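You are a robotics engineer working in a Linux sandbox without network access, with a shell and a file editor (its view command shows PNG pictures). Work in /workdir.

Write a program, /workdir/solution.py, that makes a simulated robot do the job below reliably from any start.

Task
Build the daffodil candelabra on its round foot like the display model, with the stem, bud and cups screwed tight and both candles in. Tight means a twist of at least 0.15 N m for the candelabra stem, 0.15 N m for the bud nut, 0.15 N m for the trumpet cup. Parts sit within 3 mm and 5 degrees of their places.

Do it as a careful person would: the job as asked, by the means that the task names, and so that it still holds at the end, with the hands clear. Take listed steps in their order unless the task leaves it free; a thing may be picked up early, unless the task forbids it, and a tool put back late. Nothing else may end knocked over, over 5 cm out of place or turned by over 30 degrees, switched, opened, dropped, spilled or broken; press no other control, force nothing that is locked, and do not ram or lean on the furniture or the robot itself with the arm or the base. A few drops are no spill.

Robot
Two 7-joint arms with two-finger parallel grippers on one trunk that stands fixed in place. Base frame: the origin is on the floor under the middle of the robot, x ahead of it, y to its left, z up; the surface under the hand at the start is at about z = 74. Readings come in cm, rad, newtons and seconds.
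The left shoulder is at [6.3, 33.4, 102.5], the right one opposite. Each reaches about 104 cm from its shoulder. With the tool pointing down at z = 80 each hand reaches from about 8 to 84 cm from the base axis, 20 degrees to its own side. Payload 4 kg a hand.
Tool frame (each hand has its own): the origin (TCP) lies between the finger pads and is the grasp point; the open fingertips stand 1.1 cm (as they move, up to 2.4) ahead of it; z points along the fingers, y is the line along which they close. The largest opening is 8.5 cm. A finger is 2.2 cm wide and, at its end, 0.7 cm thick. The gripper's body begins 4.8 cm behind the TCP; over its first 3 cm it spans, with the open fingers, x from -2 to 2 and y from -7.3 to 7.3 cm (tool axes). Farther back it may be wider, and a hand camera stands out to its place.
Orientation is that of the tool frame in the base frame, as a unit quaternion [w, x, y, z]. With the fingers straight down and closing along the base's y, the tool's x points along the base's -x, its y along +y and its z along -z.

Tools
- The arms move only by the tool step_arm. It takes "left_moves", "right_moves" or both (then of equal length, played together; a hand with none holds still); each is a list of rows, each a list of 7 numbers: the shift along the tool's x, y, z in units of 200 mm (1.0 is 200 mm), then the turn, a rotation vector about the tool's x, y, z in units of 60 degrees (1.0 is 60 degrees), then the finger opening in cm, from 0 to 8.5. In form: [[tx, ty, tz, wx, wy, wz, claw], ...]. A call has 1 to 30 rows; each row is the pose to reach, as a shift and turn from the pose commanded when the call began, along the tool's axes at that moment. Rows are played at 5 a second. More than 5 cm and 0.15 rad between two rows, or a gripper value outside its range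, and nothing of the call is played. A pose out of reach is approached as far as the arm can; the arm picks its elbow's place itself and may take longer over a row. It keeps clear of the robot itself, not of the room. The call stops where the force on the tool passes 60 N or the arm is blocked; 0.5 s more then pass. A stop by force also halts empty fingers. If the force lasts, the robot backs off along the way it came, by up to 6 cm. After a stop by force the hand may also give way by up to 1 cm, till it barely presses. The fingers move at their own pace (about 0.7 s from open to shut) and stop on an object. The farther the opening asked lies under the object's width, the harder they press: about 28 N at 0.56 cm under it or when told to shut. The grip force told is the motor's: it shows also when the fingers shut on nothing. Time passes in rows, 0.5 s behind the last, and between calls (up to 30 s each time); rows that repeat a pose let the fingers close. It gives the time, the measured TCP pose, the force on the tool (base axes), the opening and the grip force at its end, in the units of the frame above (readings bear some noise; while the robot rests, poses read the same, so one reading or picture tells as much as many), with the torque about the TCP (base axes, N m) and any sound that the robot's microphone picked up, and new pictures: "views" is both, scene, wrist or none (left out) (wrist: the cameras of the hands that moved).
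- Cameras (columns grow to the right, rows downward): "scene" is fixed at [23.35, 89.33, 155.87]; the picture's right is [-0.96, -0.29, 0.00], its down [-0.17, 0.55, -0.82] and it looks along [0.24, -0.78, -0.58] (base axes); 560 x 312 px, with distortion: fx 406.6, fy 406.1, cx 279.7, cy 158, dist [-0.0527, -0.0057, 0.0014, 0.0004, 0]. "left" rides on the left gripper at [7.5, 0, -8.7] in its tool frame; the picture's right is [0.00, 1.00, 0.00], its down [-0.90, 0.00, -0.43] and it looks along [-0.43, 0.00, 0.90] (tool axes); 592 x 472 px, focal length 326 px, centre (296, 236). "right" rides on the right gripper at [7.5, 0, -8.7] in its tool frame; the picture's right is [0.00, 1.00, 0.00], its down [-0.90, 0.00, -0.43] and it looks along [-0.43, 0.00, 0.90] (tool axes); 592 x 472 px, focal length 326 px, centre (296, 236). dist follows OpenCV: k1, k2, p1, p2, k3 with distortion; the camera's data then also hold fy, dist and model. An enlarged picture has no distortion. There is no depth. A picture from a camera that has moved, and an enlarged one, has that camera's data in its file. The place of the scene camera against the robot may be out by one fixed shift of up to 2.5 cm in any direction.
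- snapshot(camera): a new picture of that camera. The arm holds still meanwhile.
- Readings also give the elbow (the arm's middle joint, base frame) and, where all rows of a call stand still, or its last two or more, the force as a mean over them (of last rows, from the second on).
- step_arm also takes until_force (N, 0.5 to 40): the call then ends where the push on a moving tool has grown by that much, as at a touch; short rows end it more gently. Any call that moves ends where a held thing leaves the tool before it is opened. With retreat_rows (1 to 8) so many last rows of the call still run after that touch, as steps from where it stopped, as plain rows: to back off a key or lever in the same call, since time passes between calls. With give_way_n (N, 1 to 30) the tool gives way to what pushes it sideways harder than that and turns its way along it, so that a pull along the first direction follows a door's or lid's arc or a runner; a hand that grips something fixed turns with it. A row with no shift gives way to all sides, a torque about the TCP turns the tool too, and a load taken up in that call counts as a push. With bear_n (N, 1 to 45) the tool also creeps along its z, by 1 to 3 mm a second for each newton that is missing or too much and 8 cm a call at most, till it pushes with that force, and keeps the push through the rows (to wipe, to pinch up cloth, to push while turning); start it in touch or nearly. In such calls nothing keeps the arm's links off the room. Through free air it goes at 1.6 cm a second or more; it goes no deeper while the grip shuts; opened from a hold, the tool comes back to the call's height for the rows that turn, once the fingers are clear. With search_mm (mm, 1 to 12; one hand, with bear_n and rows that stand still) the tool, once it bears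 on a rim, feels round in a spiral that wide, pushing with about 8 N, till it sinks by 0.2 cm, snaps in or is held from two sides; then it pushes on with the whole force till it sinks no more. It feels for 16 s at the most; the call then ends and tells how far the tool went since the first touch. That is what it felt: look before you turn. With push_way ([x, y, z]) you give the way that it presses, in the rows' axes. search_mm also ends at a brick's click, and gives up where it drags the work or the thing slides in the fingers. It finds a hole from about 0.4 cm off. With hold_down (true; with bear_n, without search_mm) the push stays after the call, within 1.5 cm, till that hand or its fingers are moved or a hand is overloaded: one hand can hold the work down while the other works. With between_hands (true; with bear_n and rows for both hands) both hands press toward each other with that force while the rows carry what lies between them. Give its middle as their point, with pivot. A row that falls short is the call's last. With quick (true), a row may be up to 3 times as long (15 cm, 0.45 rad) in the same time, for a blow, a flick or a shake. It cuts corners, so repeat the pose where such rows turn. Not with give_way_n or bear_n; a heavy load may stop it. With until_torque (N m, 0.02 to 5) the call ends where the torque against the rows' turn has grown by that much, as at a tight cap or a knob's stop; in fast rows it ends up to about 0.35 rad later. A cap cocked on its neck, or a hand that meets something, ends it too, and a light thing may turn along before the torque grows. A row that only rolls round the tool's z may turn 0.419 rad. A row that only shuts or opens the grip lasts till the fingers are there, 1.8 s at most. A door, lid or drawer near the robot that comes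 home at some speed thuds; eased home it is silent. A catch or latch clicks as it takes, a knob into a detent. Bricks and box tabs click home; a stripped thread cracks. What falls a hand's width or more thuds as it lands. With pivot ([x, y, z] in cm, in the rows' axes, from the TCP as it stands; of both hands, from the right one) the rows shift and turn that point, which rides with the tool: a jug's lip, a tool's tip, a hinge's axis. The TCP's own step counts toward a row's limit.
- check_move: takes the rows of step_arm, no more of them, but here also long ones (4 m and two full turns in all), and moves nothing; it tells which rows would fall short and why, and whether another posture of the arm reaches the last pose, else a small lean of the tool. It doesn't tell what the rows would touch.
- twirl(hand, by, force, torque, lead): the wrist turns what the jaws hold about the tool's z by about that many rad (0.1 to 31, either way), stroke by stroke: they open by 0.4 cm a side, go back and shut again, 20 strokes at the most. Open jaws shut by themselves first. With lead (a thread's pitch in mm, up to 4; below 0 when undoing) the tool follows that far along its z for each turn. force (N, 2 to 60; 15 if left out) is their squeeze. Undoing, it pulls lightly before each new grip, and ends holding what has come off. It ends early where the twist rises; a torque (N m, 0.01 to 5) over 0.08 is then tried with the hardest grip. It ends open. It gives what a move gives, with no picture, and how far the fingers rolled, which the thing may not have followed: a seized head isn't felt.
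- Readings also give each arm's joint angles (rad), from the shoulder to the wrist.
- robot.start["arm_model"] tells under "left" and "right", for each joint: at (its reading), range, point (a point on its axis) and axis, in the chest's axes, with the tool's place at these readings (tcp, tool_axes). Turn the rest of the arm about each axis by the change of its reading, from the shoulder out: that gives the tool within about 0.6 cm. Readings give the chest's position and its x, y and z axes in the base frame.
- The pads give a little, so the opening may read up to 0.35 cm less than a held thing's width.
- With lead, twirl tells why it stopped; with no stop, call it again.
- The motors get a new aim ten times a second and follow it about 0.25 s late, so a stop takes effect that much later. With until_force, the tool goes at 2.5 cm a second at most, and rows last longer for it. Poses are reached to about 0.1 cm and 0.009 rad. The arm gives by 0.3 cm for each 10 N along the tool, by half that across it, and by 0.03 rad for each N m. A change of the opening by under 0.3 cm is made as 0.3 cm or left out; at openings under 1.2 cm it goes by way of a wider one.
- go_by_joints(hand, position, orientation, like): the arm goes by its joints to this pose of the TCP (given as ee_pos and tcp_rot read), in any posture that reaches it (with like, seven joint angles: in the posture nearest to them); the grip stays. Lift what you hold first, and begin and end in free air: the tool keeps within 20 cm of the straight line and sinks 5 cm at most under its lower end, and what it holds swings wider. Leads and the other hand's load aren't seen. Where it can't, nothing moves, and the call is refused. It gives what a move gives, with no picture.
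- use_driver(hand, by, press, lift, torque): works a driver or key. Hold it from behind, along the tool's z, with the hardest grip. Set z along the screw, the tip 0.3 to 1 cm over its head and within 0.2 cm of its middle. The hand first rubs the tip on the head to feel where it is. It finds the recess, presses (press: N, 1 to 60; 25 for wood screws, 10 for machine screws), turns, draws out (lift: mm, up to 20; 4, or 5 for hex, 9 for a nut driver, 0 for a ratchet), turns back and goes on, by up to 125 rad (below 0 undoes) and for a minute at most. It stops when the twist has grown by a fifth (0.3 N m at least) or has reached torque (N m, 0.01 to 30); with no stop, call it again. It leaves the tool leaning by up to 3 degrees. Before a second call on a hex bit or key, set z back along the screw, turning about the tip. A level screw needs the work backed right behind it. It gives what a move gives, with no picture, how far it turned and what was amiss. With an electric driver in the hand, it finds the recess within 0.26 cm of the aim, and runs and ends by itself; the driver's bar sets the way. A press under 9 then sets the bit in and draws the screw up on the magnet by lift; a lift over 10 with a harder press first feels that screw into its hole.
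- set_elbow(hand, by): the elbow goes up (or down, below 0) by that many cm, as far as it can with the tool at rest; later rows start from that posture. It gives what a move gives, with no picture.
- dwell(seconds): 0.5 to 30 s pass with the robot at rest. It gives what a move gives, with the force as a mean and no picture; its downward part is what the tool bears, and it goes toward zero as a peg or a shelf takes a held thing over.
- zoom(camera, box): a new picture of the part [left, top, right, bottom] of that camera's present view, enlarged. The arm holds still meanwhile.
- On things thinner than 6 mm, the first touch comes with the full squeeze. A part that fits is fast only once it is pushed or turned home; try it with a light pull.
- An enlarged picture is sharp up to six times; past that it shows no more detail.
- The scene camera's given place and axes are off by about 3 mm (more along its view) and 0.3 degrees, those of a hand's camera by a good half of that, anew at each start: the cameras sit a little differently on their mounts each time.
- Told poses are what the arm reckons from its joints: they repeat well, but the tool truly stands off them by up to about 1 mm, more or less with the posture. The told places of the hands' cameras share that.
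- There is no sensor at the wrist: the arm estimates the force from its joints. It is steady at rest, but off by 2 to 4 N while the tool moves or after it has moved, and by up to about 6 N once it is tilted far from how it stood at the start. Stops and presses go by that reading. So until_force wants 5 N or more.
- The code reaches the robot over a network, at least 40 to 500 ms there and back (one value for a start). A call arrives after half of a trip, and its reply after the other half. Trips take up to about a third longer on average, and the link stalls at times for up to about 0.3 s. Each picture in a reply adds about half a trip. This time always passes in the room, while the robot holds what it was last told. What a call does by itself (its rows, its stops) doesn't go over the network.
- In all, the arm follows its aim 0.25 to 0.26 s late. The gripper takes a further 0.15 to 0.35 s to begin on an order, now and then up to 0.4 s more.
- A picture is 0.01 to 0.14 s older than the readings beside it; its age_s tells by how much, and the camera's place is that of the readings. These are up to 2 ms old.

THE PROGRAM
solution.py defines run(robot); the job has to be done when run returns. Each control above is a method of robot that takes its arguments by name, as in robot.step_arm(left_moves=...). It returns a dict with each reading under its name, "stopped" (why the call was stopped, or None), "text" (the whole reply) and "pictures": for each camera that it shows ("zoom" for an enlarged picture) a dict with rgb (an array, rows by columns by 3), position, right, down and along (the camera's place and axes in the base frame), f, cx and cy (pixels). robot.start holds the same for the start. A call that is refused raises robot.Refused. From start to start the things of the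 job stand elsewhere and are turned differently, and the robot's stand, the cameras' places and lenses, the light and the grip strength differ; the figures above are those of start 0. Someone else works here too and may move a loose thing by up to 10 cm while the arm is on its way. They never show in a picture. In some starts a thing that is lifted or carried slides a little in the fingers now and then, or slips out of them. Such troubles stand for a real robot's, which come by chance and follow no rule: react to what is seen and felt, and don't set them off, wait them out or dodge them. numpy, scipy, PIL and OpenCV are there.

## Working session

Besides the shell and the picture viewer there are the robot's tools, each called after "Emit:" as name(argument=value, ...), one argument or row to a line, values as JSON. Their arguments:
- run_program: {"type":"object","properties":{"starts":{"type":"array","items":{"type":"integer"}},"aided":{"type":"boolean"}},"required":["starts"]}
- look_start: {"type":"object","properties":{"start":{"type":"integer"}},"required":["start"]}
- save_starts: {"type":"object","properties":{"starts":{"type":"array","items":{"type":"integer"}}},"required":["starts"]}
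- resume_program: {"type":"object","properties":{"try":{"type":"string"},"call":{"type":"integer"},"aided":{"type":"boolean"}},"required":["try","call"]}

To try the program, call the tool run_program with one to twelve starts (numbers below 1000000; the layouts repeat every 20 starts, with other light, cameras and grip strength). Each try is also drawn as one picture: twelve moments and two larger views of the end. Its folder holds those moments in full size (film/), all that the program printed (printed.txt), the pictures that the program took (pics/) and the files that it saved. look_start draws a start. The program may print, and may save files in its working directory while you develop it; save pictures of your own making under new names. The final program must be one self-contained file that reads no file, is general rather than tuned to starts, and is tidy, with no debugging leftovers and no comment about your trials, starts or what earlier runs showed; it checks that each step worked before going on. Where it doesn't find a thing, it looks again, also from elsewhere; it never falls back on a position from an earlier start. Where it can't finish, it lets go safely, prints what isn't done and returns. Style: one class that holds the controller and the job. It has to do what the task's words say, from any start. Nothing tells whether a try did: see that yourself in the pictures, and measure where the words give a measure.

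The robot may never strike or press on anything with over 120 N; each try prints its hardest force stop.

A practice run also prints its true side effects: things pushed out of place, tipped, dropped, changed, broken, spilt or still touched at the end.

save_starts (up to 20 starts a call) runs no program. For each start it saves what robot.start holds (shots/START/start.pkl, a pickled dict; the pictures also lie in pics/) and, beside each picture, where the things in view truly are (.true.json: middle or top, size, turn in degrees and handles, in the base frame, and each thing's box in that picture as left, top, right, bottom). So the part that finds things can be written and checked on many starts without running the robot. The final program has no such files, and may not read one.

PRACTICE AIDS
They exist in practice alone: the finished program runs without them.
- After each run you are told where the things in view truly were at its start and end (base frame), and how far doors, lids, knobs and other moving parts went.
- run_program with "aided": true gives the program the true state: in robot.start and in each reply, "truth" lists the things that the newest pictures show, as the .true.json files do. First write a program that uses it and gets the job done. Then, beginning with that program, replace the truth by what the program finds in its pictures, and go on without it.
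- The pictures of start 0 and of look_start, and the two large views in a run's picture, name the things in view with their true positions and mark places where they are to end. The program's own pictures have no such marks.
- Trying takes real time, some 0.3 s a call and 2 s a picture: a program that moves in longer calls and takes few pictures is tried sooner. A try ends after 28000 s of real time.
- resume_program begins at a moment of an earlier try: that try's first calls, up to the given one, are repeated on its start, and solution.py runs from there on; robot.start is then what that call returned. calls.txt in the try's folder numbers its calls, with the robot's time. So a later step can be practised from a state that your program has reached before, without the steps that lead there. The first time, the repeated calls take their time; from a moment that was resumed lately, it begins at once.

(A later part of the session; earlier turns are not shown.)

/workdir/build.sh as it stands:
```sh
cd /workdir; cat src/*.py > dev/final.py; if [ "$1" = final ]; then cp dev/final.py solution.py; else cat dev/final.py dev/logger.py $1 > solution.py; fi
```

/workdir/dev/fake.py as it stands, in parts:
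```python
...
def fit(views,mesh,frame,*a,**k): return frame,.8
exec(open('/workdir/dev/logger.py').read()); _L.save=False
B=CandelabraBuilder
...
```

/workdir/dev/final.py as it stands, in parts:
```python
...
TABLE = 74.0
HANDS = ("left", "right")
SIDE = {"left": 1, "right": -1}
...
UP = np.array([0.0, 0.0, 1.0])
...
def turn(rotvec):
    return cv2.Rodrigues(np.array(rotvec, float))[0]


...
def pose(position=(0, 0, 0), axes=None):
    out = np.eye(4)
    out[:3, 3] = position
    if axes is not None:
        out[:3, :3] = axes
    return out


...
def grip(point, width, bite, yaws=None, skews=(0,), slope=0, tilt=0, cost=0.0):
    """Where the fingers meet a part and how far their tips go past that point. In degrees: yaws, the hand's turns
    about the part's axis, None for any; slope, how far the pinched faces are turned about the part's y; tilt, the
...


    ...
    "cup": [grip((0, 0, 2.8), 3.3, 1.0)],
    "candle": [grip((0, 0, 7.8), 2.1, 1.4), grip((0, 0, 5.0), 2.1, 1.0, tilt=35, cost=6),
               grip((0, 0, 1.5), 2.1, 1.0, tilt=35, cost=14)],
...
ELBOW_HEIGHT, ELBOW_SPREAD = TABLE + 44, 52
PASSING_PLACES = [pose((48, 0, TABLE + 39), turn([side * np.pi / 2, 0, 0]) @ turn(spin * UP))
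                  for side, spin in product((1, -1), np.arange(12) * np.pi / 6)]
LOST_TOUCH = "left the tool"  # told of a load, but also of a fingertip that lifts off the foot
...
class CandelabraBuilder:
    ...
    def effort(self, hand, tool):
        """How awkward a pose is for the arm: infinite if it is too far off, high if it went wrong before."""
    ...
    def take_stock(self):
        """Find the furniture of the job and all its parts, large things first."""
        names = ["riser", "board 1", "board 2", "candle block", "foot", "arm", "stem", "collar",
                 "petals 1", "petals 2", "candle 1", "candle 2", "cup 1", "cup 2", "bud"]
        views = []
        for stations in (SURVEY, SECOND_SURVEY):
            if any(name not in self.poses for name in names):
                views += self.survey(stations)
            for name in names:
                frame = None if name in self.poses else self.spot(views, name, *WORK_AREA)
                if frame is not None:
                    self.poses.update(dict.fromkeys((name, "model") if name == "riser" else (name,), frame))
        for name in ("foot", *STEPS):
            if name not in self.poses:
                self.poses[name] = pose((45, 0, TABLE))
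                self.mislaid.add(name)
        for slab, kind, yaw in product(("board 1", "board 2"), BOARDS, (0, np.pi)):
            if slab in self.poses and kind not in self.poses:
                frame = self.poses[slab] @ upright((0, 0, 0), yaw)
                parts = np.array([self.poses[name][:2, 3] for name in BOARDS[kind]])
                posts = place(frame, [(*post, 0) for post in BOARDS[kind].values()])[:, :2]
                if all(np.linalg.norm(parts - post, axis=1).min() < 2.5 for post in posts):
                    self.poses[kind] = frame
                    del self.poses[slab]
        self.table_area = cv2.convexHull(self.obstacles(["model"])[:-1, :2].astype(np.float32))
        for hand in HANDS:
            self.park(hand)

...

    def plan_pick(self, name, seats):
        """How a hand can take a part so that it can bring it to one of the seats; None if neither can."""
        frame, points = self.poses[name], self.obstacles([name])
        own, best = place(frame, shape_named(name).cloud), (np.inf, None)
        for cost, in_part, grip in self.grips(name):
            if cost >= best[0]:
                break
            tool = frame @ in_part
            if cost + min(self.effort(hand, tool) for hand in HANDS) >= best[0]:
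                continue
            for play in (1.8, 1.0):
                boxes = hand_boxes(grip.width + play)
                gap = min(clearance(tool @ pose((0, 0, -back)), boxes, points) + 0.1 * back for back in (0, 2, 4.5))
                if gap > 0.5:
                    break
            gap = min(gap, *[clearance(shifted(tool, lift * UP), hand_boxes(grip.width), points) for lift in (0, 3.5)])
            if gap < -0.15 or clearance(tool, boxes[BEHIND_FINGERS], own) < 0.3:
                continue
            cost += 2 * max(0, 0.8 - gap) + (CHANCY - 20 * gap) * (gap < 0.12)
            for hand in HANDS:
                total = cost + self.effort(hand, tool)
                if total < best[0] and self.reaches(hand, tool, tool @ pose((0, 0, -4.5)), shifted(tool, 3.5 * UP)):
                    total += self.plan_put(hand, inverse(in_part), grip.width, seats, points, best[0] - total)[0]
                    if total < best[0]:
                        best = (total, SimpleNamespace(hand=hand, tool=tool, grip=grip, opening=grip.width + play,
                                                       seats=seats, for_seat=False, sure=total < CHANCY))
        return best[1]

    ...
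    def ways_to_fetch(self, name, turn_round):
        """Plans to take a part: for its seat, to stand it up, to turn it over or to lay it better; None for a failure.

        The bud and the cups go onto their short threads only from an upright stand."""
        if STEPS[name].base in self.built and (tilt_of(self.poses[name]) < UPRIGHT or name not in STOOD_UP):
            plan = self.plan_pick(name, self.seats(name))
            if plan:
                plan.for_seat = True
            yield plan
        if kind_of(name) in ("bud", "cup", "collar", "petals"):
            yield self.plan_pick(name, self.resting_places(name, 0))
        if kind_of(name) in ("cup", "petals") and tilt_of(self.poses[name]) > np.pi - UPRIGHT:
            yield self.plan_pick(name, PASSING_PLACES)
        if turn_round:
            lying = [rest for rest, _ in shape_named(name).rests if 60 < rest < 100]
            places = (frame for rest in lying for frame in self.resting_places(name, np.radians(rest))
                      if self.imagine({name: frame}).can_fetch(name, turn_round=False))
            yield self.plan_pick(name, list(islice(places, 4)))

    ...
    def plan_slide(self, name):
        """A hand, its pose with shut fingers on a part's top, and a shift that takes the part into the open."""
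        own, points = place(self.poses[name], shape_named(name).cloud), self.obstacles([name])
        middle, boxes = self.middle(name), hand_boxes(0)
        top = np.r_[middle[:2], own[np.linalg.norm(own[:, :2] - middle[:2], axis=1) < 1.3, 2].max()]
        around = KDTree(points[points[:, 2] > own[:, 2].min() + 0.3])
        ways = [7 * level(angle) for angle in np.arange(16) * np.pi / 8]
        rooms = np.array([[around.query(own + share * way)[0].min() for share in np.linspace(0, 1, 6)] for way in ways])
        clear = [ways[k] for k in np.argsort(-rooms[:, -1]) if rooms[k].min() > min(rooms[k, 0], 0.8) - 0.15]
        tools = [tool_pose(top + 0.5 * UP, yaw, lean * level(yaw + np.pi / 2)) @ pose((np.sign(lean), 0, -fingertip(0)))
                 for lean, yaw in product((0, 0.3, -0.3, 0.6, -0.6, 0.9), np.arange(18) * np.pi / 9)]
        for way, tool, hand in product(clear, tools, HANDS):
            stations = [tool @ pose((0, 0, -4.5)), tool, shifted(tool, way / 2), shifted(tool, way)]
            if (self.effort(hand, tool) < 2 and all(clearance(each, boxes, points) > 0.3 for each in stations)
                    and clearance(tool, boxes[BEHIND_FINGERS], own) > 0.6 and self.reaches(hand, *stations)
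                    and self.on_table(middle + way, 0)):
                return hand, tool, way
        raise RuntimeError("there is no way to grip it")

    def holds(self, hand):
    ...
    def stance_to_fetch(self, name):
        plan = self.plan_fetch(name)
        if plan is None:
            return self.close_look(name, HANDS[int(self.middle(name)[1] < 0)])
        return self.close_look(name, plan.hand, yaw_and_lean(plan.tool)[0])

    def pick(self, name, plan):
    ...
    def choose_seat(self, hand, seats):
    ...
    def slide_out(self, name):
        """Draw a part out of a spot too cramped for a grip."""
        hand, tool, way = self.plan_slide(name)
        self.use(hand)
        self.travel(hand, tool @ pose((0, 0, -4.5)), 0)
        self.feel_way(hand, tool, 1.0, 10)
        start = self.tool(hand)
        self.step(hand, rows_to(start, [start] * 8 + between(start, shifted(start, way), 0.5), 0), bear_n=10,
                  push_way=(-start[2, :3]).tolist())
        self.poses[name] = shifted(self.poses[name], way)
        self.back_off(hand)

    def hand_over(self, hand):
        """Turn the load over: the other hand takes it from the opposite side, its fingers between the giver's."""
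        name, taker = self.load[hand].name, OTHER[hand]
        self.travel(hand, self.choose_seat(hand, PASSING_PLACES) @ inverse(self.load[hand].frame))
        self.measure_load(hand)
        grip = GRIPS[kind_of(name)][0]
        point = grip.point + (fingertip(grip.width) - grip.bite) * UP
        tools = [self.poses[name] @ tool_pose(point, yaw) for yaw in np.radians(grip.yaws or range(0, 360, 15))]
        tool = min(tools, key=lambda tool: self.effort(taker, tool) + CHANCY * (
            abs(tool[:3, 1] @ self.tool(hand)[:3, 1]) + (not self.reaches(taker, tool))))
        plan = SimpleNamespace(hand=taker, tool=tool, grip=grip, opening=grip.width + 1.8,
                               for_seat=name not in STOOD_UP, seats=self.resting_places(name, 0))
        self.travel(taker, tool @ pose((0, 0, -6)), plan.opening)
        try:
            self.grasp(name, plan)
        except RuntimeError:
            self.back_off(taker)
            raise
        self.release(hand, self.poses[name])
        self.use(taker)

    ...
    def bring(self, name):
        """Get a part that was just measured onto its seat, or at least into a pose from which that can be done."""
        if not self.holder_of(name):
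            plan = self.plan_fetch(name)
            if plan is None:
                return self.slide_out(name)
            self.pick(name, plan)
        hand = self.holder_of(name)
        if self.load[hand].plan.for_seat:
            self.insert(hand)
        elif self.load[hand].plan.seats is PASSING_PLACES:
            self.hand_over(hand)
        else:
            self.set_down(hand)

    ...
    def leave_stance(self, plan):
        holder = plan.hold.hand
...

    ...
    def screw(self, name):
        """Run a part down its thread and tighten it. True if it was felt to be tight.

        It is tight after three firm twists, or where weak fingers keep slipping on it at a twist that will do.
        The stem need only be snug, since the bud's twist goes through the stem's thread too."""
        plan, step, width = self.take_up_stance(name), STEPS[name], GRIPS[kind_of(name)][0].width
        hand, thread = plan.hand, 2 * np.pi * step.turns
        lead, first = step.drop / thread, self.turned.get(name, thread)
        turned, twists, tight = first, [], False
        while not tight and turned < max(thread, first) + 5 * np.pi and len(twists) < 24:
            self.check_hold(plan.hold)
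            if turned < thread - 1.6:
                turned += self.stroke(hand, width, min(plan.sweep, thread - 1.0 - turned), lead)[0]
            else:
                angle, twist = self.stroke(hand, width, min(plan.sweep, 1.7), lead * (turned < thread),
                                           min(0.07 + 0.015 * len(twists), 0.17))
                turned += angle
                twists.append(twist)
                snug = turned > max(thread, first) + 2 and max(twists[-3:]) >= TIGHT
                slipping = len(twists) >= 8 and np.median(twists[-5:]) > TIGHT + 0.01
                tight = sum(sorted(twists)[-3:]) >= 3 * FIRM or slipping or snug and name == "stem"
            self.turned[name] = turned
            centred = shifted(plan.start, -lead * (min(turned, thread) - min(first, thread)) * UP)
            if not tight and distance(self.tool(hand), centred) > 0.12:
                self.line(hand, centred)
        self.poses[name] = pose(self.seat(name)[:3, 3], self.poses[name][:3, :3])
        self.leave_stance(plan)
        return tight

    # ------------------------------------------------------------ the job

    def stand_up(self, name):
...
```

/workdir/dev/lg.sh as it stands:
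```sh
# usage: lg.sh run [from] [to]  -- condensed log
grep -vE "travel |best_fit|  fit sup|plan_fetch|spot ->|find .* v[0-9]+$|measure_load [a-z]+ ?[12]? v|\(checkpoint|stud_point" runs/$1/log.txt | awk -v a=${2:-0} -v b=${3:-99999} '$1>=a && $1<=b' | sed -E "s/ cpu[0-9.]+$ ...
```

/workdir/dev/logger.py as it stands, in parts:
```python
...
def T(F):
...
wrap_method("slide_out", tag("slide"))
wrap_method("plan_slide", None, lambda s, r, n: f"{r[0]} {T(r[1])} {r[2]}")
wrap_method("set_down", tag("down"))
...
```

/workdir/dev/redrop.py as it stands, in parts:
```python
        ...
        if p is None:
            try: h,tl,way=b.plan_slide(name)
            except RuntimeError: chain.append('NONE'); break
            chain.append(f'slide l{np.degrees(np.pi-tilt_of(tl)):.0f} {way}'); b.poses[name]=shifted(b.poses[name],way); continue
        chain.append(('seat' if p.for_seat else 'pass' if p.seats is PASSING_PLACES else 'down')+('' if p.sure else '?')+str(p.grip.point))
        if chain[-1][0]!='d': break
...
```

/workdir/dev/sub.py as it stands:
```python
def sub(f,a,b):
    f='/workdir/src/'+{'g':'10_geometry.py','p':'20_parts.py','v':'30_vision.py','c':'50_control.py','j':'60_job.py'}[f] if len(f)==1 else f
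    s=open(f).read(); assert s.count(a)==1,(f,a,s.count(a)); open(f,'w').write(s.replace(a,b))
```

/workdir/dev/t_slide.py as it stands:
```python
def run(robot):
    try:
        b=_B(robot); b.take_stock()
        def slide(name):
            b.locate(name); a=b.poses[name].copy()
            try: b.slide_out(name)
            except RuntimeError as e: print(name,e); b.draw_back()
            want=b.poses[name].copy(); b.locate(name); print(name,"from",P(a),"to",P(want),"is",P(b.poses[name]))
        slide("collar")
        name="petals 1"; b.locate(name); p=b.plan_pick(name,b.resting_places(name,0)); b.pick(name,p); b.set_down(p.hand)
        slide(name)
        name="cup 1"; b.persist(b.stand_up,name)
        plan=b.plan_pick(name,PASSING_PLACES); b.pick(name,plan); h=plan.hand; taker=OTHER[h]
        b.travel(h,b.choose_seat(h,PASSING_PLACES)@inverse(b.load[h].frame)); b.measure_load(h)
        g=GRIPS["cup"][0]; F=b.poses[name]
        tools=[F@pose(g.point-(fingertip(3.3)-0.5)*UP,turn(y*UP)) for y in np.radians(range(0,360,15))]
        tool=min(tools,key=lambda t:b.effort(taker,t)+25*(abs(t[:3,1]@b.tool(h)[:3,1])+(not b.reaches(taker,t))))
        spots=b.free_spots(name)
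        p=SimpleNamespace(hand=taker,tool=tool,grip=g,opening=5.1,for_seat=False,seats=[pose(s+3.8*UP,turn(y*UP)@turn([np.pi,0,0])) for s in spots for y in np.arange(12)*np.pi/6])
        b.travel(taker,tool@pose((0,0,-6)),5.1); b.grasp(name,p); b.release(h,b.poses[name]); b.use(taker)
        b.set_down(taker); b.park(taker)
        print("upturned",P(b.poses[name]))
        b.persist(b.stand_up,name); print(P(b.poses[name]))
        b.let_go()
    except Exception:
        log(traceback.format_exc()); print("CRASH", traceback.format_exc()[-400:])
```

Emit:
resume_program(
  try="027_start142",
  call=128,
  aided=true,
)

```text
start 142: the program ran to its end; ended at 1380 s after 767 calls; force stops 0; side effects: none; picture: runs/029_start142/film.png
truly, at the start (base frame, cm): candelabra foot middle [51.4, 13.4, 76.3], turned -180.0 degrees; leaf collar middle [63.1, 9.2, 76.1], turned 92.0 degrees; candelabra arm middle [46.7, 34.4, 78.6], turned -93.0 degrees; petal ring middle [44.4, -10.5, 77.0], turned -109.0 degrees; lilac candle middle [68.7, -3.1, 79.8], turned -96.0 degrees; petal ring middle [41.2, -19.4, 77.0], turned -109.0 degrees; lilac candle middle [68.0, -9.6, 79.8], turned -96.0 degrees; candelabra stem middle [37.6, 42.5, 80.8], turned -93.0 degrees; bud nut middle [40.1, -33.0, 75.3], turned 29.0 degrees; trumpet cup middle [36.2, 6.0, 75.9], turned 160.0 degrees; trumpet cup middle [51.0, -14.1, 77.3], turned -96.0 degrees; parts board middle [46.3, -18.6, 75.5], turned -109.0 degrees; parts board middle [42.2, 34.7, 76.4], turned -93.0 degrees; candle block middle [68.3, -6.3, 75.3], turned -96.0 degrees; finished display model middle [79.2, 20.6, 92.1], turned -93.0 degrees
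truly, at the end (base frame, cm): candelabra foot middle [51.8, 14.4, 76.3], turned 179.0 degrees; leaf collar middle [51.7, 14.3, 78.5], turned 178.0 degrees; candelabra arm middle [51.7, 14.4, 87.1], turned 177.0 degrees; petal ring middle [59.7, 14.1, 88.7], turned -63.0 degrees; lilac candle middle [43.8, 14.8, 95.1], turned -81.0 degrees; petal ring middle [43.8, 14.8, 88.7], turned -62.0 degrees; lilac candle middle [59.7, 14.0, 95.1], turned -65.0 degrees; candelabra stem middle [51.8, 14.4, 83.2], turned -150.0 degrees; bud nut middle [51.8, 14.4, 89.8], turned 96.0 degrees; trumpet cup middle [59.7, 14.0, 90.7], turned 163.0 degrees; trumpet cup middle [43.7, 14.8, 90.7], turned -96.0 degrees; parts board middle [42.2, 34.7, 76.4], turned -93.0 degrees
The candelabra is built.
```

```bash
cd /workdir; W=200 bash dev/lg.sh 029_start142 0 340 | head -30; python dev/tight.py runs/029_*; bash build.sh dev/t_slide.py
```

```text
 253.5 #129 persist =========== install collar
 253.5 #129 height_on_seat -> None [69.56 17.14 73.85] y-89 t0.5 
 267.2 #135 match -> collar [69.56 16.94 74.05] y-90 t0.8 ERR[0.03 0.04 0.05] true [69.5, 16.9, 76.1] y91.0 t0
 267.2 #135 pick collar v3
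 284.8 #139 step left {'until_force': 10} [69.46 19.92 78.15] y90 l1 F [-0.5, -1.2, 0.6] tz 0.04 w 2.83 
 287.5 #141 pick -> w 1.79 grip 33.5
 287.5 #141 insert collar v4
 292.5 #147 match -> foot [51.35 13.49 73.98] y0 t0.1 ERR[-0.04 0.09 0.03] true [51.4, 13.4, 76.3] y-180.0 t0
 294.3 #150 measure_load -> [51.24 13.52 81.86] y-1 t0.4 inhand [-0.18 -0.01 1.89] ERR[ 0.05 0.13 -0.04] true [51.2, 13.4, 84.0] y179.0 t1
 295.9 #152 measure_load -> [51.32 13.43 79.02] y-0 t0.5 inhand [-0.18 -0.01 1.9 ] ERR[0.03 0.04 0.02] true [51.3, 13.4, 81.1] y180.0 t1
 302.9 #155 step left {'until_force': 6} [48.38 13.44 80.55] y-179 l1 F [-0.5, -0.8, 1.7] tz 0.06 w 1.79 
 302.9 #155 release [51.36 13.46 76.37] y-0 t0.5 off [ 0.01 -0.03 0.01]
 310.0 #164 match -> foot [51.38 13.57 73.95] y0 t0.1 ERR[-0.02 0.17 0. ] true [51.4, 13.4, 76.3] y-180.0 t0
 310.0 #164 height_on_seat -> -0.038536319248720474 [51.38 13.57 76.35] y-0 t0.0 ERR[ 0.08 0.27 -0.05] true [51.3, 13.3, 78.5] y180.0 t0
 310.0 #164 persist =========== install stem
 310.0 #164 height_on_seat -> None [37.61 42.73 75.36] y0 t0.3 ERR[-0.01 0.24 -0.04] true [37.6, 42.5, 80.8] y-93.0 t0
 315.7 #170 match -> stem [37.6 42.59 75.46] y-2 t0.2 ERR[0.01 0.07 0.06] true [37.6, 42.5, 80.8] y-93.0 t0
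 315.7 #170 pick stem v12
 320.9 #174 step left {'until_force': 10} [37.66 42.63 84.64] y-169 l0 F [-0.2, 1.1, 0.9] tz 0.05 w 4.12 
 323.9 #176 pick -> w 2.24 grip 33.9
 323.9 #176 insert stem v13
 330.4 #182 match -> foot [51.38 13.5 74. ] y-0 t0.6 ERR[-0.02 0.08 0.05] true [51.4, 13.4, 76.3] y-180.0 t0
 333.4 #185 measure_load -> [51.51 13.59 81.79] y-40 t0.5 inhand [-0.08 0. 1.05] ERR[ 0.09 0.14 -0.01] true [51.4, 13.5, 87.2] y-132.0 t1
 335.1 #187 measure_load -> [51.27 13.39 79.13] y-39 t0.3 inhand [-0.07 0. 1.05] ERR[0.08 0.11 0.03] true [51.2, 13.3, 84.5] y-132.0 t0
 339.1 #190 step left {'until_force': 6} [51.46 13.4 87.46] y151 l0 F [0.7, -1.5, 0.9] tz 0.05 w 2.24 
 339.1 #190 release [51.37 13.42 78.21] y-40 t0.2 off [-0.03 -0.1 0.02]
 tart142 stem: past  14/ 16 foot 0.2,  0 arm   0 | bud: past  20/ 20 foot 0.4,  0 arm  -1 | cup 1: past  24/ 24 foot 0.3, -1 arm  -1 | cup 2: past  22/ 22 foot 0.3,  0 arm  -1
```

Emit:
run_program(
  starts=[107],
  aided=true,
)

```text
start 107: the program ran to its end; ended at 65 s after 26 calls; force stops 0; side effects: none; picture: runs/030_start107/film.png
truly, at the start (base frame, cm): candelabra foot middle [45.0, -1.6, 76.3], turned -29.0 degrees; leaf collar middle [26.8, -11.6, 76.1], turned 19.0 degrees; candelabra arm middle [39.4, 20.5, 78.6], turned -105.0 degrees; petal ring middle [34.5, -22.0, 77.0], turned -90.0 degrees; lilac candle middle [60.4, -13.4, 79.8], turned -84.0 degrees; petal ring middle [34.5, -31.5, 77.0], turned -90.0 degrees; lilac candle middle [61.1, -19.9, 79.8], turned -84.0 degrees; candelabra stem middle [32.2, 30.1, 80.8], turned -105.0 degrees; bud nut middle [47.2, -31.2, 76.7], turned 151.0 degrees; trumpet cup middle [57.3, 3.1, 75.9], turned 11.0 degrees; trumpet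 cup middle [27.5, -20.2, 75.9], turned -4.0 degrees; parts board middle [39.0, -29.0, 75.5], turned -90.0 degrees; finished display model middle [72.7, -4.4, 92.1], turned -90.0 degrees; candle block middle [60.7, -16.6, 75.3], turned -84.0 degrees; display riser middle [72.7, -4.4, 76.5], turned -90.0 degrees; parts board middle [35.1, 21.6, 76.4], turned -105.0 degrees
truly, at the end (base frame, cm): candelabra foot middle [45.0, -1.6, 76.3], turned -29.0 degrees; leaf collar middle [26.8, -11.6, 76.1], turned 19.0 degrees; candelabra arm middle [39.4, 20.5, 78.6], turned -105.0 degrees; petal ring middle [34.5, -22.0, 77.0], turned -90.0 degrees; lilac candle middle [60.4, -13.4, 79.8], turned -84.0 degrees; petal ring middle [34.5, -31.5, 77.0], turned -90.0 degrees; lilac candle middle [61.1, -19.9, 79.8], turned -84.0 degrees; candelabra stem middle [32.2, 30.1, 80.8], turned -105.0 degrees; bud nut middle [47.2, -31.2, 76.7], turned 151.0 degrees; trumpet cup middle [57.3, 3.1, 75.9], turned 11.0 degrees; trumpet cup middle [27.5, -20.2, 75.9], turned -4.0 degrees; parts board middle [39.0, -29.0, 75.5], turned -90.0 degrees
CRASH            ~~~~~~~~~^^^^^^
  File "solution.py", line 1256, in seat
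    return upright(place(self.poses[step.base], step.at),
                   {"collar": self.direction, "arm": yaw + lead}.get(name, yaw))
  File "solution.py", line 57, in upright
    return pose(position, turn(yaw * UP))
                               ~~~~^~~~
TypeError: unsupported operand type(s) for *: 'NoneType' and 'float'
```

```bash
cd /workdir && sed -i 's/b=_B(robot); b.take_stock()$/b=_B(robot); b.take_stock(); b.direction=0.0/' dev/t_slide.py && bash build.sh dev/t_slide.py
```

```text
(no output)
```

Emit:
run_program(
  starts=[107],
  aided=true,
)

```text
start 107: the program ran to its end; ended at 204 s after 105 calls; force stops 0; side effects: none; picture: runs/031_start107/film.png
truly, at the start (base frame, cm): candelabra foot middle [45.0, -1.6, 76.3], turned -29.0 degrees; leaf collar middle [26.8, -11.6, 76.1], turned 19.0 degrees; candelabra arm middle [39.4, 20.5, 78.6], turned -105.0 degrees; petal ring middle [34.5, -22.0, 77.0], turned -90.0 degrees; lilac candle middle [60.4, -13.4, 79.8], turned -84.0 degrees; petal ring middle [34.5, -31.5, 77.0], turned -90.0 degrees; lilac candle middle [61.1, -19.9, 79.8], turned -84.0 degrees; candelabra stem middle [32.2, 30.1, 80.8], turned -105.0 degrees; bud nut middle [47.2, -31.2, 76.7], turned 151.0 degrees; trumpet cup middle [57.3, 3.1, 75.9], turned 11.0 degrees; trumpet cup middle [27.5, -20.2, 75.9], turned -4.0 degrees; parts board middle [39.0, -29.0, 75.5], turned -90.0 degrees; finished display model middle [72.7, -4.4, 92.1], turned -90.0 degrees; candle block middle [60.7, -16.6, 75.3], turned -84.0 degrees; display riser middle [72.7, -4.4, 76.5], turned -90.0 degrees; parts board middle [35.1, 21.6, 76.4], turned -105.0 degrees
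truly, at the end (base frame, cm): candelabra foot middle [45.0, -1.6, 76.3], turned -29.0 degrees; leaf collar middle [24.1, -5.2, 76.1], turned 19.0 degrees; candelabra arm middle [39.4, 20.5, 78.6], turned -105.0 degrees; petal ring middle [34.5, -22.0, 77.0], turned -90.0 degrees; lilac candle middle [60.4, -13.4, 79.8], turned -84.0 degrees; petal ring middle [52.5, -14.9, 74.4], turned -90.0 degrees; lilac candle middle [61.1, -19.9, 79.8], turned -84.0 degrees; candelabra stem middle [32.2, 30.1, 80.8], turned -105.0 degrees; bud nut middle [46.8, -31.8, 76.7], turned -133.0 degrees; trumpet cup middle [57.3, 3.1, 75.9], turned 11.0 degrees; trumpet cup middle [34.0, -13.0, 75.5], turned 165.0 degrees; parts board middle [39.0, -29.0, 75.5], turned -90.0 degrees; candle block middle [60.7, -16.6, 75.3], turned -84.0 degrees; parts board middle [35.1, 21.6, 76.4], turned -105.0 degrees; finished display model middle [72.7, -4.4, 92.1], turned -90.0 degrees; display riser middle [72.7, -4.4, 76.5], turned -90.0 degrees
collar from [ 26.83 -11.45  73.98] y19 t0.3 to [24.15 -4.98 73.98] y19 t0.3 is [24.09 -5.03 73.97] y19 t0.3
petals 1 from [ 46.05 -11.94  74.18] y29 t1.1 to [ 52.52 -14.62  74.18] y29 t1.1 is [ 52.54 -14.65  74.23] y-31 t0.7
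CRASH travel
    if self.play(hand, poses, mind_elbow=goal[2, 2] > -0.85):
       ~~~~~~~~~^^^^^^^^^^^^^^^^^^^^^^^^^^^^^^^^^^^^^^^^^^^^
  File "solution.py", line 765, in play
    stopped = self.step(hand, rows_to(self.tool(hand), some, self.claw[hand]), **options)
  File "solution.py", line 755, in step
    raise RuntimeError("it slipped out of the fingers")
RuntimeError: it slipped out of the fingers
```

```bash
cd /workdir && grep -v 'slide("collar")\|name="petals 1"; b.locate\|^        slide(name)' dev/t_slide.py > dev/t_cup.py && bash build.sh dev/t_cup.py
```

```text
(no output)
```

Emit:
run_program(
  starts=[110],
  aided=true,
)

```text
start 110: the program ran to its end; ended at 234 s after 141 calls; force stops 0; side effects: cand cup1 is still touched; picture: runs/032_start110/film.png
truly, at the start (base frame, cm): candelabra foot middle [49.9, 0.8, 76.3], turned -80.0 degrees; leaf collar middle [70.0, 30.6, 76.1], turned 31.0 degrees; candelabra arm middle [61.2, 26.8, 78.6], turned -93.0 degrees; petal ring middle [42.6, -16.1, 77.0], turned -90.0 degrees; lilac candle middle [63.4, -18.2, 79.8], turned -70.0 degrees; petal ring middle [42.6, -25.6, 77.0], turned -90.0 degrees; lilac candle middle [65.6, -24.4, 79.8], turned -70.0 degrees; candelabra stem middle [52.2, 34.8, 80.8], turned -93.0 degrees; bud nut middle [65.4, -10.6, 75.2], turned -108.0 degrees; trumpet cup middle [53.0, -6.9, 75.4], turned -18.0 degrees; trumpet cup middle [69.0, -2.4, 75.9], turned 176.0 degrees; parts board middle [47.1, -23.1, 75.5], turned -90.0 degrees; candle block middle [64.5, -21.3, 75.3], turned -70.0 degrees; parts board middle [56.7, 27.0, 76.4], turned -93.0 degrees; finished display model middle [82.8, 1.7, 92.1], turned -82.0 degrees
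truly, at the end (base frame, cm): candelabra foot middle [49.9, 0.8, 76.3], turned -80.0 degrees; leaf collar middle [70.0, 30.6, 76.1], turned 31.0 degrees; candelabra arm middle [61.2, 26.8, 78.6], turned -93.0 degrees; petal ring middle [42.6, -16.1, 77.0], turned -90.0 degrees; lilac candle middle [63.4, -18.2, 79.8], turned -70.0 degrees; petal ring middle [42.6, -25.6, 77.0], turned -90.0 degrees; lilac candle middle [65.6, -24.4, 79.8], turned -70.0 degrees; candelabra stem middle [52.2, 34.8, 80.8], turned -93.0 degrees; bud nut middle [65.4, -10.6, 75.2], turned -108.0 degrees; trumpet cup middle [53.0, -6.9, 75.4], turned -18.0 degrees; trumpet cup middle [47.9, 1.9, 116.5], turned 180.0 degrees; parts board middle [47.1, -23.1, 75.5], turned -90.0 degrees
upturned [62.  10.  77.8] y90 t180.0
cup 1: the right hand's way is blocked
cup 1: the right hand's way is blocked
cup 1: the right hand's way is blocked
cup 1: the right hand's way is blocked
cup 1: the right hand's way is blocked
cup 1: the right hand's way is blocked
cup 1: the right hand's way is blocked
cup 1: the right hand's way is blocked
cup 1: the right hand's way is blocked
cup 1: the right hand's way is blocked
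cup 1: the right hand's way is blocked
cup 1: the right hand's way is blocked
cup 1: the right hand's way is blocked
cup 1: the right hand's way is blocked
CRASH Traceback (most recent call last):
  File "solution.py", line 2013, in run
    b.persist(b.stand_up,name); print(P(b.poses[name]))
    ~~~~~~~~~^^^^^^^^^^^^^^^^^
  File "solution.py", line 1889, in new
    try: r = old(s, *a, **k)
             ~~~^^^^^^^^^^^^
  File "solution.py", line 1810, in persist
    raise LookupError(f"{name}: {trouble}")
LookupError: cup 1: the right hand's way is blocked
```

```bash
cd /workdir && grep -vE "best_fit|  fit sup" runs/032_start110/log.txt | awk '$1>=135' | cut -c1-210 | head -44
```

```text
 142.9 #72   travel left [60.24  3.45 84.06] y-177 l0 from q[ 0.01  0.87 -0.56  1.34  0.48  1.07 -0.68]
 144.9 #75   match -> cup 1 [62.01  9.95 77.73] y90 t179.7 ERR[ 0.    0.05 -0.07] true [62.0, 9.9, 75.9] y-90.0 t180 cpu0.5
 144.9 #75  plan_fetch -> cup 1 left [60.75  9.33 76.27] y-154 l60 for_seat False sure True w3.3 cpu18.1
 144.9 #75  pick cup 1 v17
 144.9 #75   travel left [57.28  7.58 78.53] y-154 l60 from q[ 0.27  0.98 -0.54  1.07  0.48  1.2  -0.82]
 172.2 #81   step left {'until_force': 10} [60.75  9.34 76.28] y-154 l60 F [1.7, -1.3, -0.4] tz 0.46 w 4.28   
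 175.7 #83  pick -> w 3.21 grip 27.5 cpu0.1
 175.7 #83  hand_over cup 1 v18
 175.7 #83   travel left [ 46.83   1.48 113.77] y106 l61 from q[ 1.27  1.11  0.65  1.77  1.19  0.5  -2.56]
 181.1 #87   measure_load cup 1 v18
 181.1 #88   measure_load -> [ 47.98  -0.11 113.09] y0 t90.9 inhand [-0.38  0.01  1.84] ERR[ 0.09 -0.01  0.06] true [47.9, 1.8, 113.0] y-180.0 t91 cpu0.1
 181.1 #88   travel right [ 48.04  10.01 112.92] y-31 l91 from q[-0.7   0.44 -0.79  1.15  0.3   1.67 -0.3 ]
 181.1 #88   travel RAISED RuntimeError("the right hand's way is blocked")
 181.1 #88  hand_over RAISED RuntimeError("the right hand's way is blocked")
 181.1 #88  draw_back 
 183.5 #89  hand_over cup 1 v19
 183.5 #89   travel left [ 46.84   1.53 113.77] y106 l62 from q[1.3  0.49 0.17 1.32 0.97 1.59 0.03]
 184.8 #91   measure_load cup 1 v19
 184.8 #92   measure_load -> [ 48.04  -0.02 113.  ] y0 t89.9 inhand [-0.38  0.01  1.84] ERR[ 0.03 -0.02  0.  ] true [48.0, 1.9, 113.0] y-180.0 t90 cpu0.1
 184.8 #92   travel right [ 48.    10.1  113.02] y-30 l90 from q[-0.7   0.44 -0.79  1.15  0.3   1.67 -0.3 ]
 184.8 #92   travel RAISED RuntimeError("the right hand's way is blocked")
 184.8 #92  hand_over RAISED RuntimeError("the right hand's way is blocked")
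 184.8 #92  draw_back 
 187.4 #93  hand_over cup 1 v20
 187.4 #93   travel left [ 46.84   1.53 113.77] y106 l62 from q[1.29 0.51 0.17 1.3  0.96 1.61 0.06]
 188.7 #95   measure_load cup 1 v20
 188.7 #96   measure_load -> [ 48.02   0.03 112.97] y-0 t89.8 inhand [-0.38  0.01  1.84] ERR[0.03 0.03 0.08] true [48.0, 1.9, 112.9] y180.0 t89 cpu0.1
 188.7 #96   travel right [ 48.06  10.15 113.  ] y-30 l90 from q[-0.7   0.44 -0.79  1.15  0.3   1.67 -0.3 ]
 188.7 #96   travel RAISED RuntimeError("the right hand's way is blocked")
 188.7 #96  hand_over RAISED RuntimeError("the right hand's way is blocked")
 188.7 #96  draw_back 
 191.2 #97  hand_over cup 1 v21
 191.2 #97   travel left [ 46.84   1.53 113.77] y106 l62 from q[1.29 0.5  0.16 1.31 0.97 1.61 0.05]
 192.5 #99   measure_load cup 1 v21
 192.5 #100   measure_load -> [ 47.98   0.04 112.96] y0 t89.7 inhand [-0.38  0.01  1.84] ERR[0.07 0.04 0.06] true [47.9, 1.9, 112.9] y-179.0 t89 cpu0.1
 192.5 #100   travel right [ 47.91  10.16 113.  ] y-30 l90 from q[-0.7   0.44 -0.79  1.15  0.3   1.67 -0.3 ]
 192.5 #100   travel RAISED RuntimeError("the right hand's way is blocked")
 192.5 #100  hand_over RAISED RuntimeError("the right hand's way is blocked")
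 192.5 #100  draw_back 
 195.1 #101  hand_over cup 1 v22
 195.1 #101   travel left [ 46.84   1.53 113.77] y106 l62 from q[1.29 0.51 0.16 1.3  0.97 1.62 0.05]
 196.4 #103   measure_load cup 1 v22
 196.4 #104   measure_load -> [ 48.03  -0.03 112.97] y-0 t89.7 inhand [-0.38  0.01  1.84] ERR[ 0.03 -0.03  0.08] true [48.0, 1.9, 112.9] y-180.0 t89 cpu0.1
 196.4 #104   travel right [ 48.04  10.09 113.02] y-30 l90 from q[-0.7   0.44 -0.79  1.15  0.3   1.67 -0.3 ]
```

```bash
cd /workdir && cat > /tmp/e6.py <<'EOF'
exec(open('/workdir/dev/sub.py').read())
sub('c','''PASSING_PLACES = [pose((48, 0, TABLE + 39), turn([side * np.pi / 2, 0, 0]) @ turn(spin * UP))
                  for side, spin in product((1, -1), np.arange(12) * np.pi / 6)]''',
'''PASSING_PLACES = {giver: [pose((48, 0, TABLE + 39), turn([SIDE[giver] * np.pi / 2, 0, 0]) @ turn(spin * UP))
                          for spin in np.arange(12) * np.pi / 6] for giver in HANDS}''')
sub('j','''    def plan_pick(self, name, seats):
        """How a hand can take a part so that it can bring it to one of the seats; None if neither can."""''',
'''    def plan_pick(self, name, seats, hands=HANDS):
        """How one of the hands can take a part so that it can bring it to one of the seats; None if none can."""''')
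sub('j','''            if cost + min(self.effort(hand, tool) for hand in HANDS) >= best[0]:''','''            if cost + min(self.effort(hand, tool) for hand in hands) >= best[0]:''')
sub('j','''            for hand in HANDS:
                total = cost + self.effort(hand, tool)''','''            for hand in hands:
                total = cost + self.effort(hand, tool)''')
sub('j','''            yield self.plan_pick(name, PASSING_PLACES)''','''            yield from (self.plan_pick(name, PASSING_PLACES[hand], [hand]) for hand in HANDS)''')
sub('j','self.choose_seat(hand, PASSING_PLACES) @','self.choose_seat(hand, PASSING_PLACES[hand]) @')
sub('j','plan.seats is PASSING_PLACES:','plan.seats is PASSING_PLACES[hand]:')
for f in ('drops.py','redrop.py'): sub('/workdir/dev/'+f,'is PASSING_PLACES','is PASSING_PLACES[p.hand]')
sub('/workdir/dev/t_cup.py','plan=b.plan_pick(name,PASSING_PLACES);','plan=b.plan_pick(name,PASSING_PLACES["right"],["right"]) or b.plan_pick(name,PASSING_PLACES["left"],["left"]);')
sub('/workdir/dev/t_cup.py','b.choose_seat(h,PASSING_PLACES)','b.choose_seat(h,plan.seats)')
EOF
python /tmp/e6.py; grep -vE "best_fit|  fit sup" runs/032_start110/log.txt | awk '$1>=60 && $1<=136' | grep travel | cut -c1-110
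sed -i 's/plan=b.plan_pick(name,PASSING_PLACES\["right"\],\["right"\]) or b.plan_pick(name,PASSING_PLACES\["left"\],\["left"\]);/plan=b.plan_pick(name,PASSING_PLACES["left"]+PASSING_PLACES["right"]);/' dev/t_cup.py; bash build.sh dev/t_cup.py
for k in 0 6 57 94 71 95 204 268 287 121 318 371; do echo /tmp/drop_1_$k.pkl; done | OMP_NUM_THREADS=1 xargs -P2 -n 6 python dev/redrop.py | sort -k2
```

```text
  60.3 #30  travel right [67.91 -2.73 82.58] y-156 l12 from q[ 0.46  1.06 -0.29  0.81  0.26  1.31 -0.42]
  68.9 #36 travel right [ 47.8   -4.09 113.13] y138 l84 from q[ 0.32  1.02 -0.33  1.03  0.37  0.93 -0.24]
  78.4 #43 travel left [ 47.97   5.18 113.07] y120 l90 from q[-0.63  0.4  -0.64  1.16  0.24  1.65 -0.26]
  96.8 #54 travel right [ 50. -44. 113.] y163 l0 from q[-0.97  0.76 -1.23  2.04 -1.17  0.78  0.16]
 102.2 #57  travel left [62.02  9.99 78.9 ] y150 l0 from q[-0.58  0.86 -1.06  1.88 -1.24  0.86  1.85]
 114.0 #65 travel left [ 50.  44. 113.] y-163 l0 from q[ 0.44  0.94  0.11  1.1  -0.09  1.13  0.18]
 123.7 #69   travel left [59.68 16.43 84.06] y-177 l0 from q[-0.63  0.41 -0.64  1.16  0.24  1.65 -0.25]
drop_1_0.pkl cup 1 180 [ 32.8 -19.3  77.8] foot 20.5 pass[0.  0.  2.8] 19s
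drop_1_6.pkl cup 1 180 [ 41.7 -15.5  79.2] foot 22.1 pass[0.  0.  2.8] 33s
drop_1_57.pkl cup 1 180 [44.2 -7.8 77.8] foot 12.5 pass[0.  0.  2.8] 14s
drop_1_94.pkl cup 1 180 [62.5 15.8 77.8] foot 23.3 pass[0.  0.  2.8] 11s
drop_1_71.pkl cup 1 180 [69.7  3.5 77.8] foot 24.7 pass[0.  0.  2.8] 13s
drop_1_95.pkl cup 2 180 [ 35.5 -19.5  79.2] foot 24.2 pass[0.  0.  2.8] 32s
drop_1_204.pkl cup 2 180 [ 60.8 -12.1  77.8] foot 12.1 pass?[0.  0.  2.8] 18s
drop_1_268.pkl cup 2 180 [ 66.6 -14.9  77.8] foot 18.5 pass[0.  0.  2.8] 8s
drop_1_287.pkl cup 2 180 [25.4 -6.9 77.8] foot 7.5 pass[0.  0.  2.8] 12s
drop_1_121.pkl cup 2 180 [41.5  2.3 77.8] foot 14.7 pass[0.  0.  2.8] 20s
drop_1_318.pkl petals 1 180 [ 37.4 -10.4  74.7] foot 10.7 pass?[0.  0.  0.4] 14s
drop_1_371.pkl petals 1 180 [39.1 -8.5 74.7] foot 9.7 pass?[0.  0.  0.4] 16s
```

Emit:
run_program(
  starts=[110],
  aided=true,
)

```text
start 110: the program ran to its end; ended at 247 s after 119 calls; force stops 0; side effects: none; picture: runs/033_start110/film.png
truly, at the start (base frame, cm): candelabra foot middle [49.9, 0.8, 76.3], turned -80.0 degrees; leaf collar middle [70.0, 30.6, 76.1], turned 31.0 degrees; candelabra arm middle [61.2, 26.8, 78.6], turned -93.0 degrees; petal ring middle [42.6, -16.1, 77.0], turned -90.0 degrees; lilac candle middle [63.4, -18.2, 79.8], turned -70.0 degrees; petal ring middle [42.6, -25.6, 77.0], turned -90.0 degrees; lilac candle middle [65.6, -24.4, 79.8], turned -70.0 degrees; candelabra stem middle [52.2, 34.8, 80.8], turned -93.0 degrees; bud nut middle [65.4, -10.6, 75.2], turned -108.0 degrees; trumpet cup middle [53.0, -6.9, 75.4], turned -18.0 degrees; trumpet cup middle [69.0, -2.4, 75.9], turned 176.0 degrees; parts board middle [47.1, -23.1, 75.5], turned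 -90.0 degrees; candle block middle [64.5, -21.3, 75.3], turned -70.0 degrees; parts board middle [56.7, 27.0, 76.4], turned -93.0 degrees; finished display model middle [82.8, 1.7, 92.1], turned -82.0 degrees
truly, at the end (base frame, cm): candelabra foot middle [49.9, 0.8, 76.3], turned -80.0 degrees; leaf collar middle [70.0, 30.6, 76.1], turned 31.0 degrees; candelabra arm middle [61.2, 26.8, 78.6], turned -93.0 degrees; petal ring middle [42.6, -16.1, 77.0], turned -90.0 degrees; lilac candle middle [63.4, -18.2, 79.8], turned -70.0 degrees; petal ring middle [42.6, -25.6, 77.0], turned -90.0 degrees; lilac candle middle [65.6, -24.4, 79.8], turned -70.0 degrees; candelabra stem middle [52.2, 34.8, 80.8], turned -93.0 degrees; bud nut middle [65.4, -10.6, 75.2], turned -108.0 degrees; trumpet cup middle [53.0, -6.9, 75.4], turned -18.0 degrees; trumpet cup middle [61.9, -6.1, 75.9], turned -26.0 degrees; parts board middle [56.7, 27.0, 76.4], turned -93.0 degrees; parts board middle [47.1, -23.1, 75.5], turned -90.0 degrees
upturned [62.  10.  77.8] y90 t180.0
[61.98 -5.99 74.08] y-116 t0.1
```

```bash
cd /workdir; grep -E "match ->|hand_over|RAISED|LOW ELBOW" runs/033_start110/log.txt | cut -c1-170 | tail -12; diff -rq src src_bak_026; awk 'length>120' src/*.py; wc -l src/*.py | tail -1
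```

```text
  61.5 #30   match -> cup 1 [69.05 -2.24 74.13] y-4 t0.1 ERR[0.05 0.16 0.13] true [69.0, -2.4, 75.9] y176.0 t0 cpu0.8
 154.5 #75   match -> cup 1 [62.04 10.04 77.77] y0 t179.7 ERR[ 0.13  0.14 -0.03] true [61.9, 9.9, 75.9] y-90.0 t180 cpu0.7
 186.5 #82  hand_over cup 1 v18
 217.4 #101  hand_over -> w 3.36 cpu0.4
 238.3 #116   match -> cup 1 [61.98 -5.99 74.08] y-116 t0.1 ERR[0.07 0.11 0.08] true [61.9, -6.1, 75.9] y-26.0 t0 cpu1.3
Files src/10_geometry.py and src_bak_026/10_geometry.py differ
Files src/20_parts.py and src_bak_026/20_parts.py differ
Files src/50_control.py and src_bak_026/50_control.py differ
Files src/60_job.py and src_bak_026/60_job.py differ
 1855 total
```

```bash
cd /workdir && cat > /tmp/e7.py <<'EOF'
exec(open('/workdir/dev/sub.py').read())
sub('j','''        """A hand, its pose with shut fingers on a part's top, and a shift that takes the part into the open."""''',
'''        """A hand, its pose with shut fingers on a low part's top, and a shift into the open; or None."""''')
sub('j','''        around = KDTree(''','''        if top[2] > TABLE + 4.8:
            return None
        around = KDTree(''')
sub('j','''                return hand, tool, way
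        raise RuntimeError("there is no way to grip it")
''','''                return hand, tool, way
        return None
''')
sub('j','''        hand, tool, way = self.plan_slide(name)
''','''        plan = self.plan_slide(name)
        if plan is None:
            raise RuntimeError("there is no way to grip it")
        hand, tool, way = plan
''')
sub('j','''            if plan is None:
                return self.slide_out(name)
''','''            if plan is None:
                self.slide_out(name)
                return
''')
sub('j','''        self.leave_stance(plan)
        return tight
''','''        self.leave_stance(plan)
        if tight:
            print(f"{name}: tightened with {np.mean(sorted(twists)[-2:]):.2f} N m")
        return tight
''')
sub('p','grip((0, 0, 5.0), 2.1, 1.0, tilt=35, cost=6)','grip((0, 0, 5.0), 2.1, 1.0, tilt=35, cost=10)')
sub('/workdir/dev/logger.py','lambda s, r, n: f"{r[0]} {T(r[1])} {r[2]}"','lambda s, r, n: r and f"{r[0]} {T(r[1])} {r[2]}"')
sub('/workdir/dev/redrop.py','''            try: h,tl,way=b.plan_slide(name)
            except RuntimeError: chain''','''            try: h,tl,way=b.plan_slide(name)
            except TypeError: chain''')
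EOF
python /tmp/e7.py; awk 'length>120' src/*.py; rm -rf src_bak_033; cp -r src src_bak_033; bash build.sh; (OMP_NUM_THREADS=1 timeout 280 python dev/fake.py 3 | tail -8 | cut -c1-200) & OMP_NUM_THREADS=1 python dev/redrop.py /tmp/drop_1_145.pkl; wait; bash build.sh
```

```text
drop_1_145.pkl petals 1 180 [ 35.5 -12.6  74.7] foot 8.2 slide l52 [6.5 2.7 0. ] pass?[0.  0.  0.8] 33s
stem: tightened with 0.30 N m
bud: tightened with 0.30 N m
cup 1: tightened with 0.30 N m
cup 2: tightened with 0.30 N m
The candelabra is built.
3 sim 921.9 cpu 92 calls 819 pics 160 noik 0 dir 15
```

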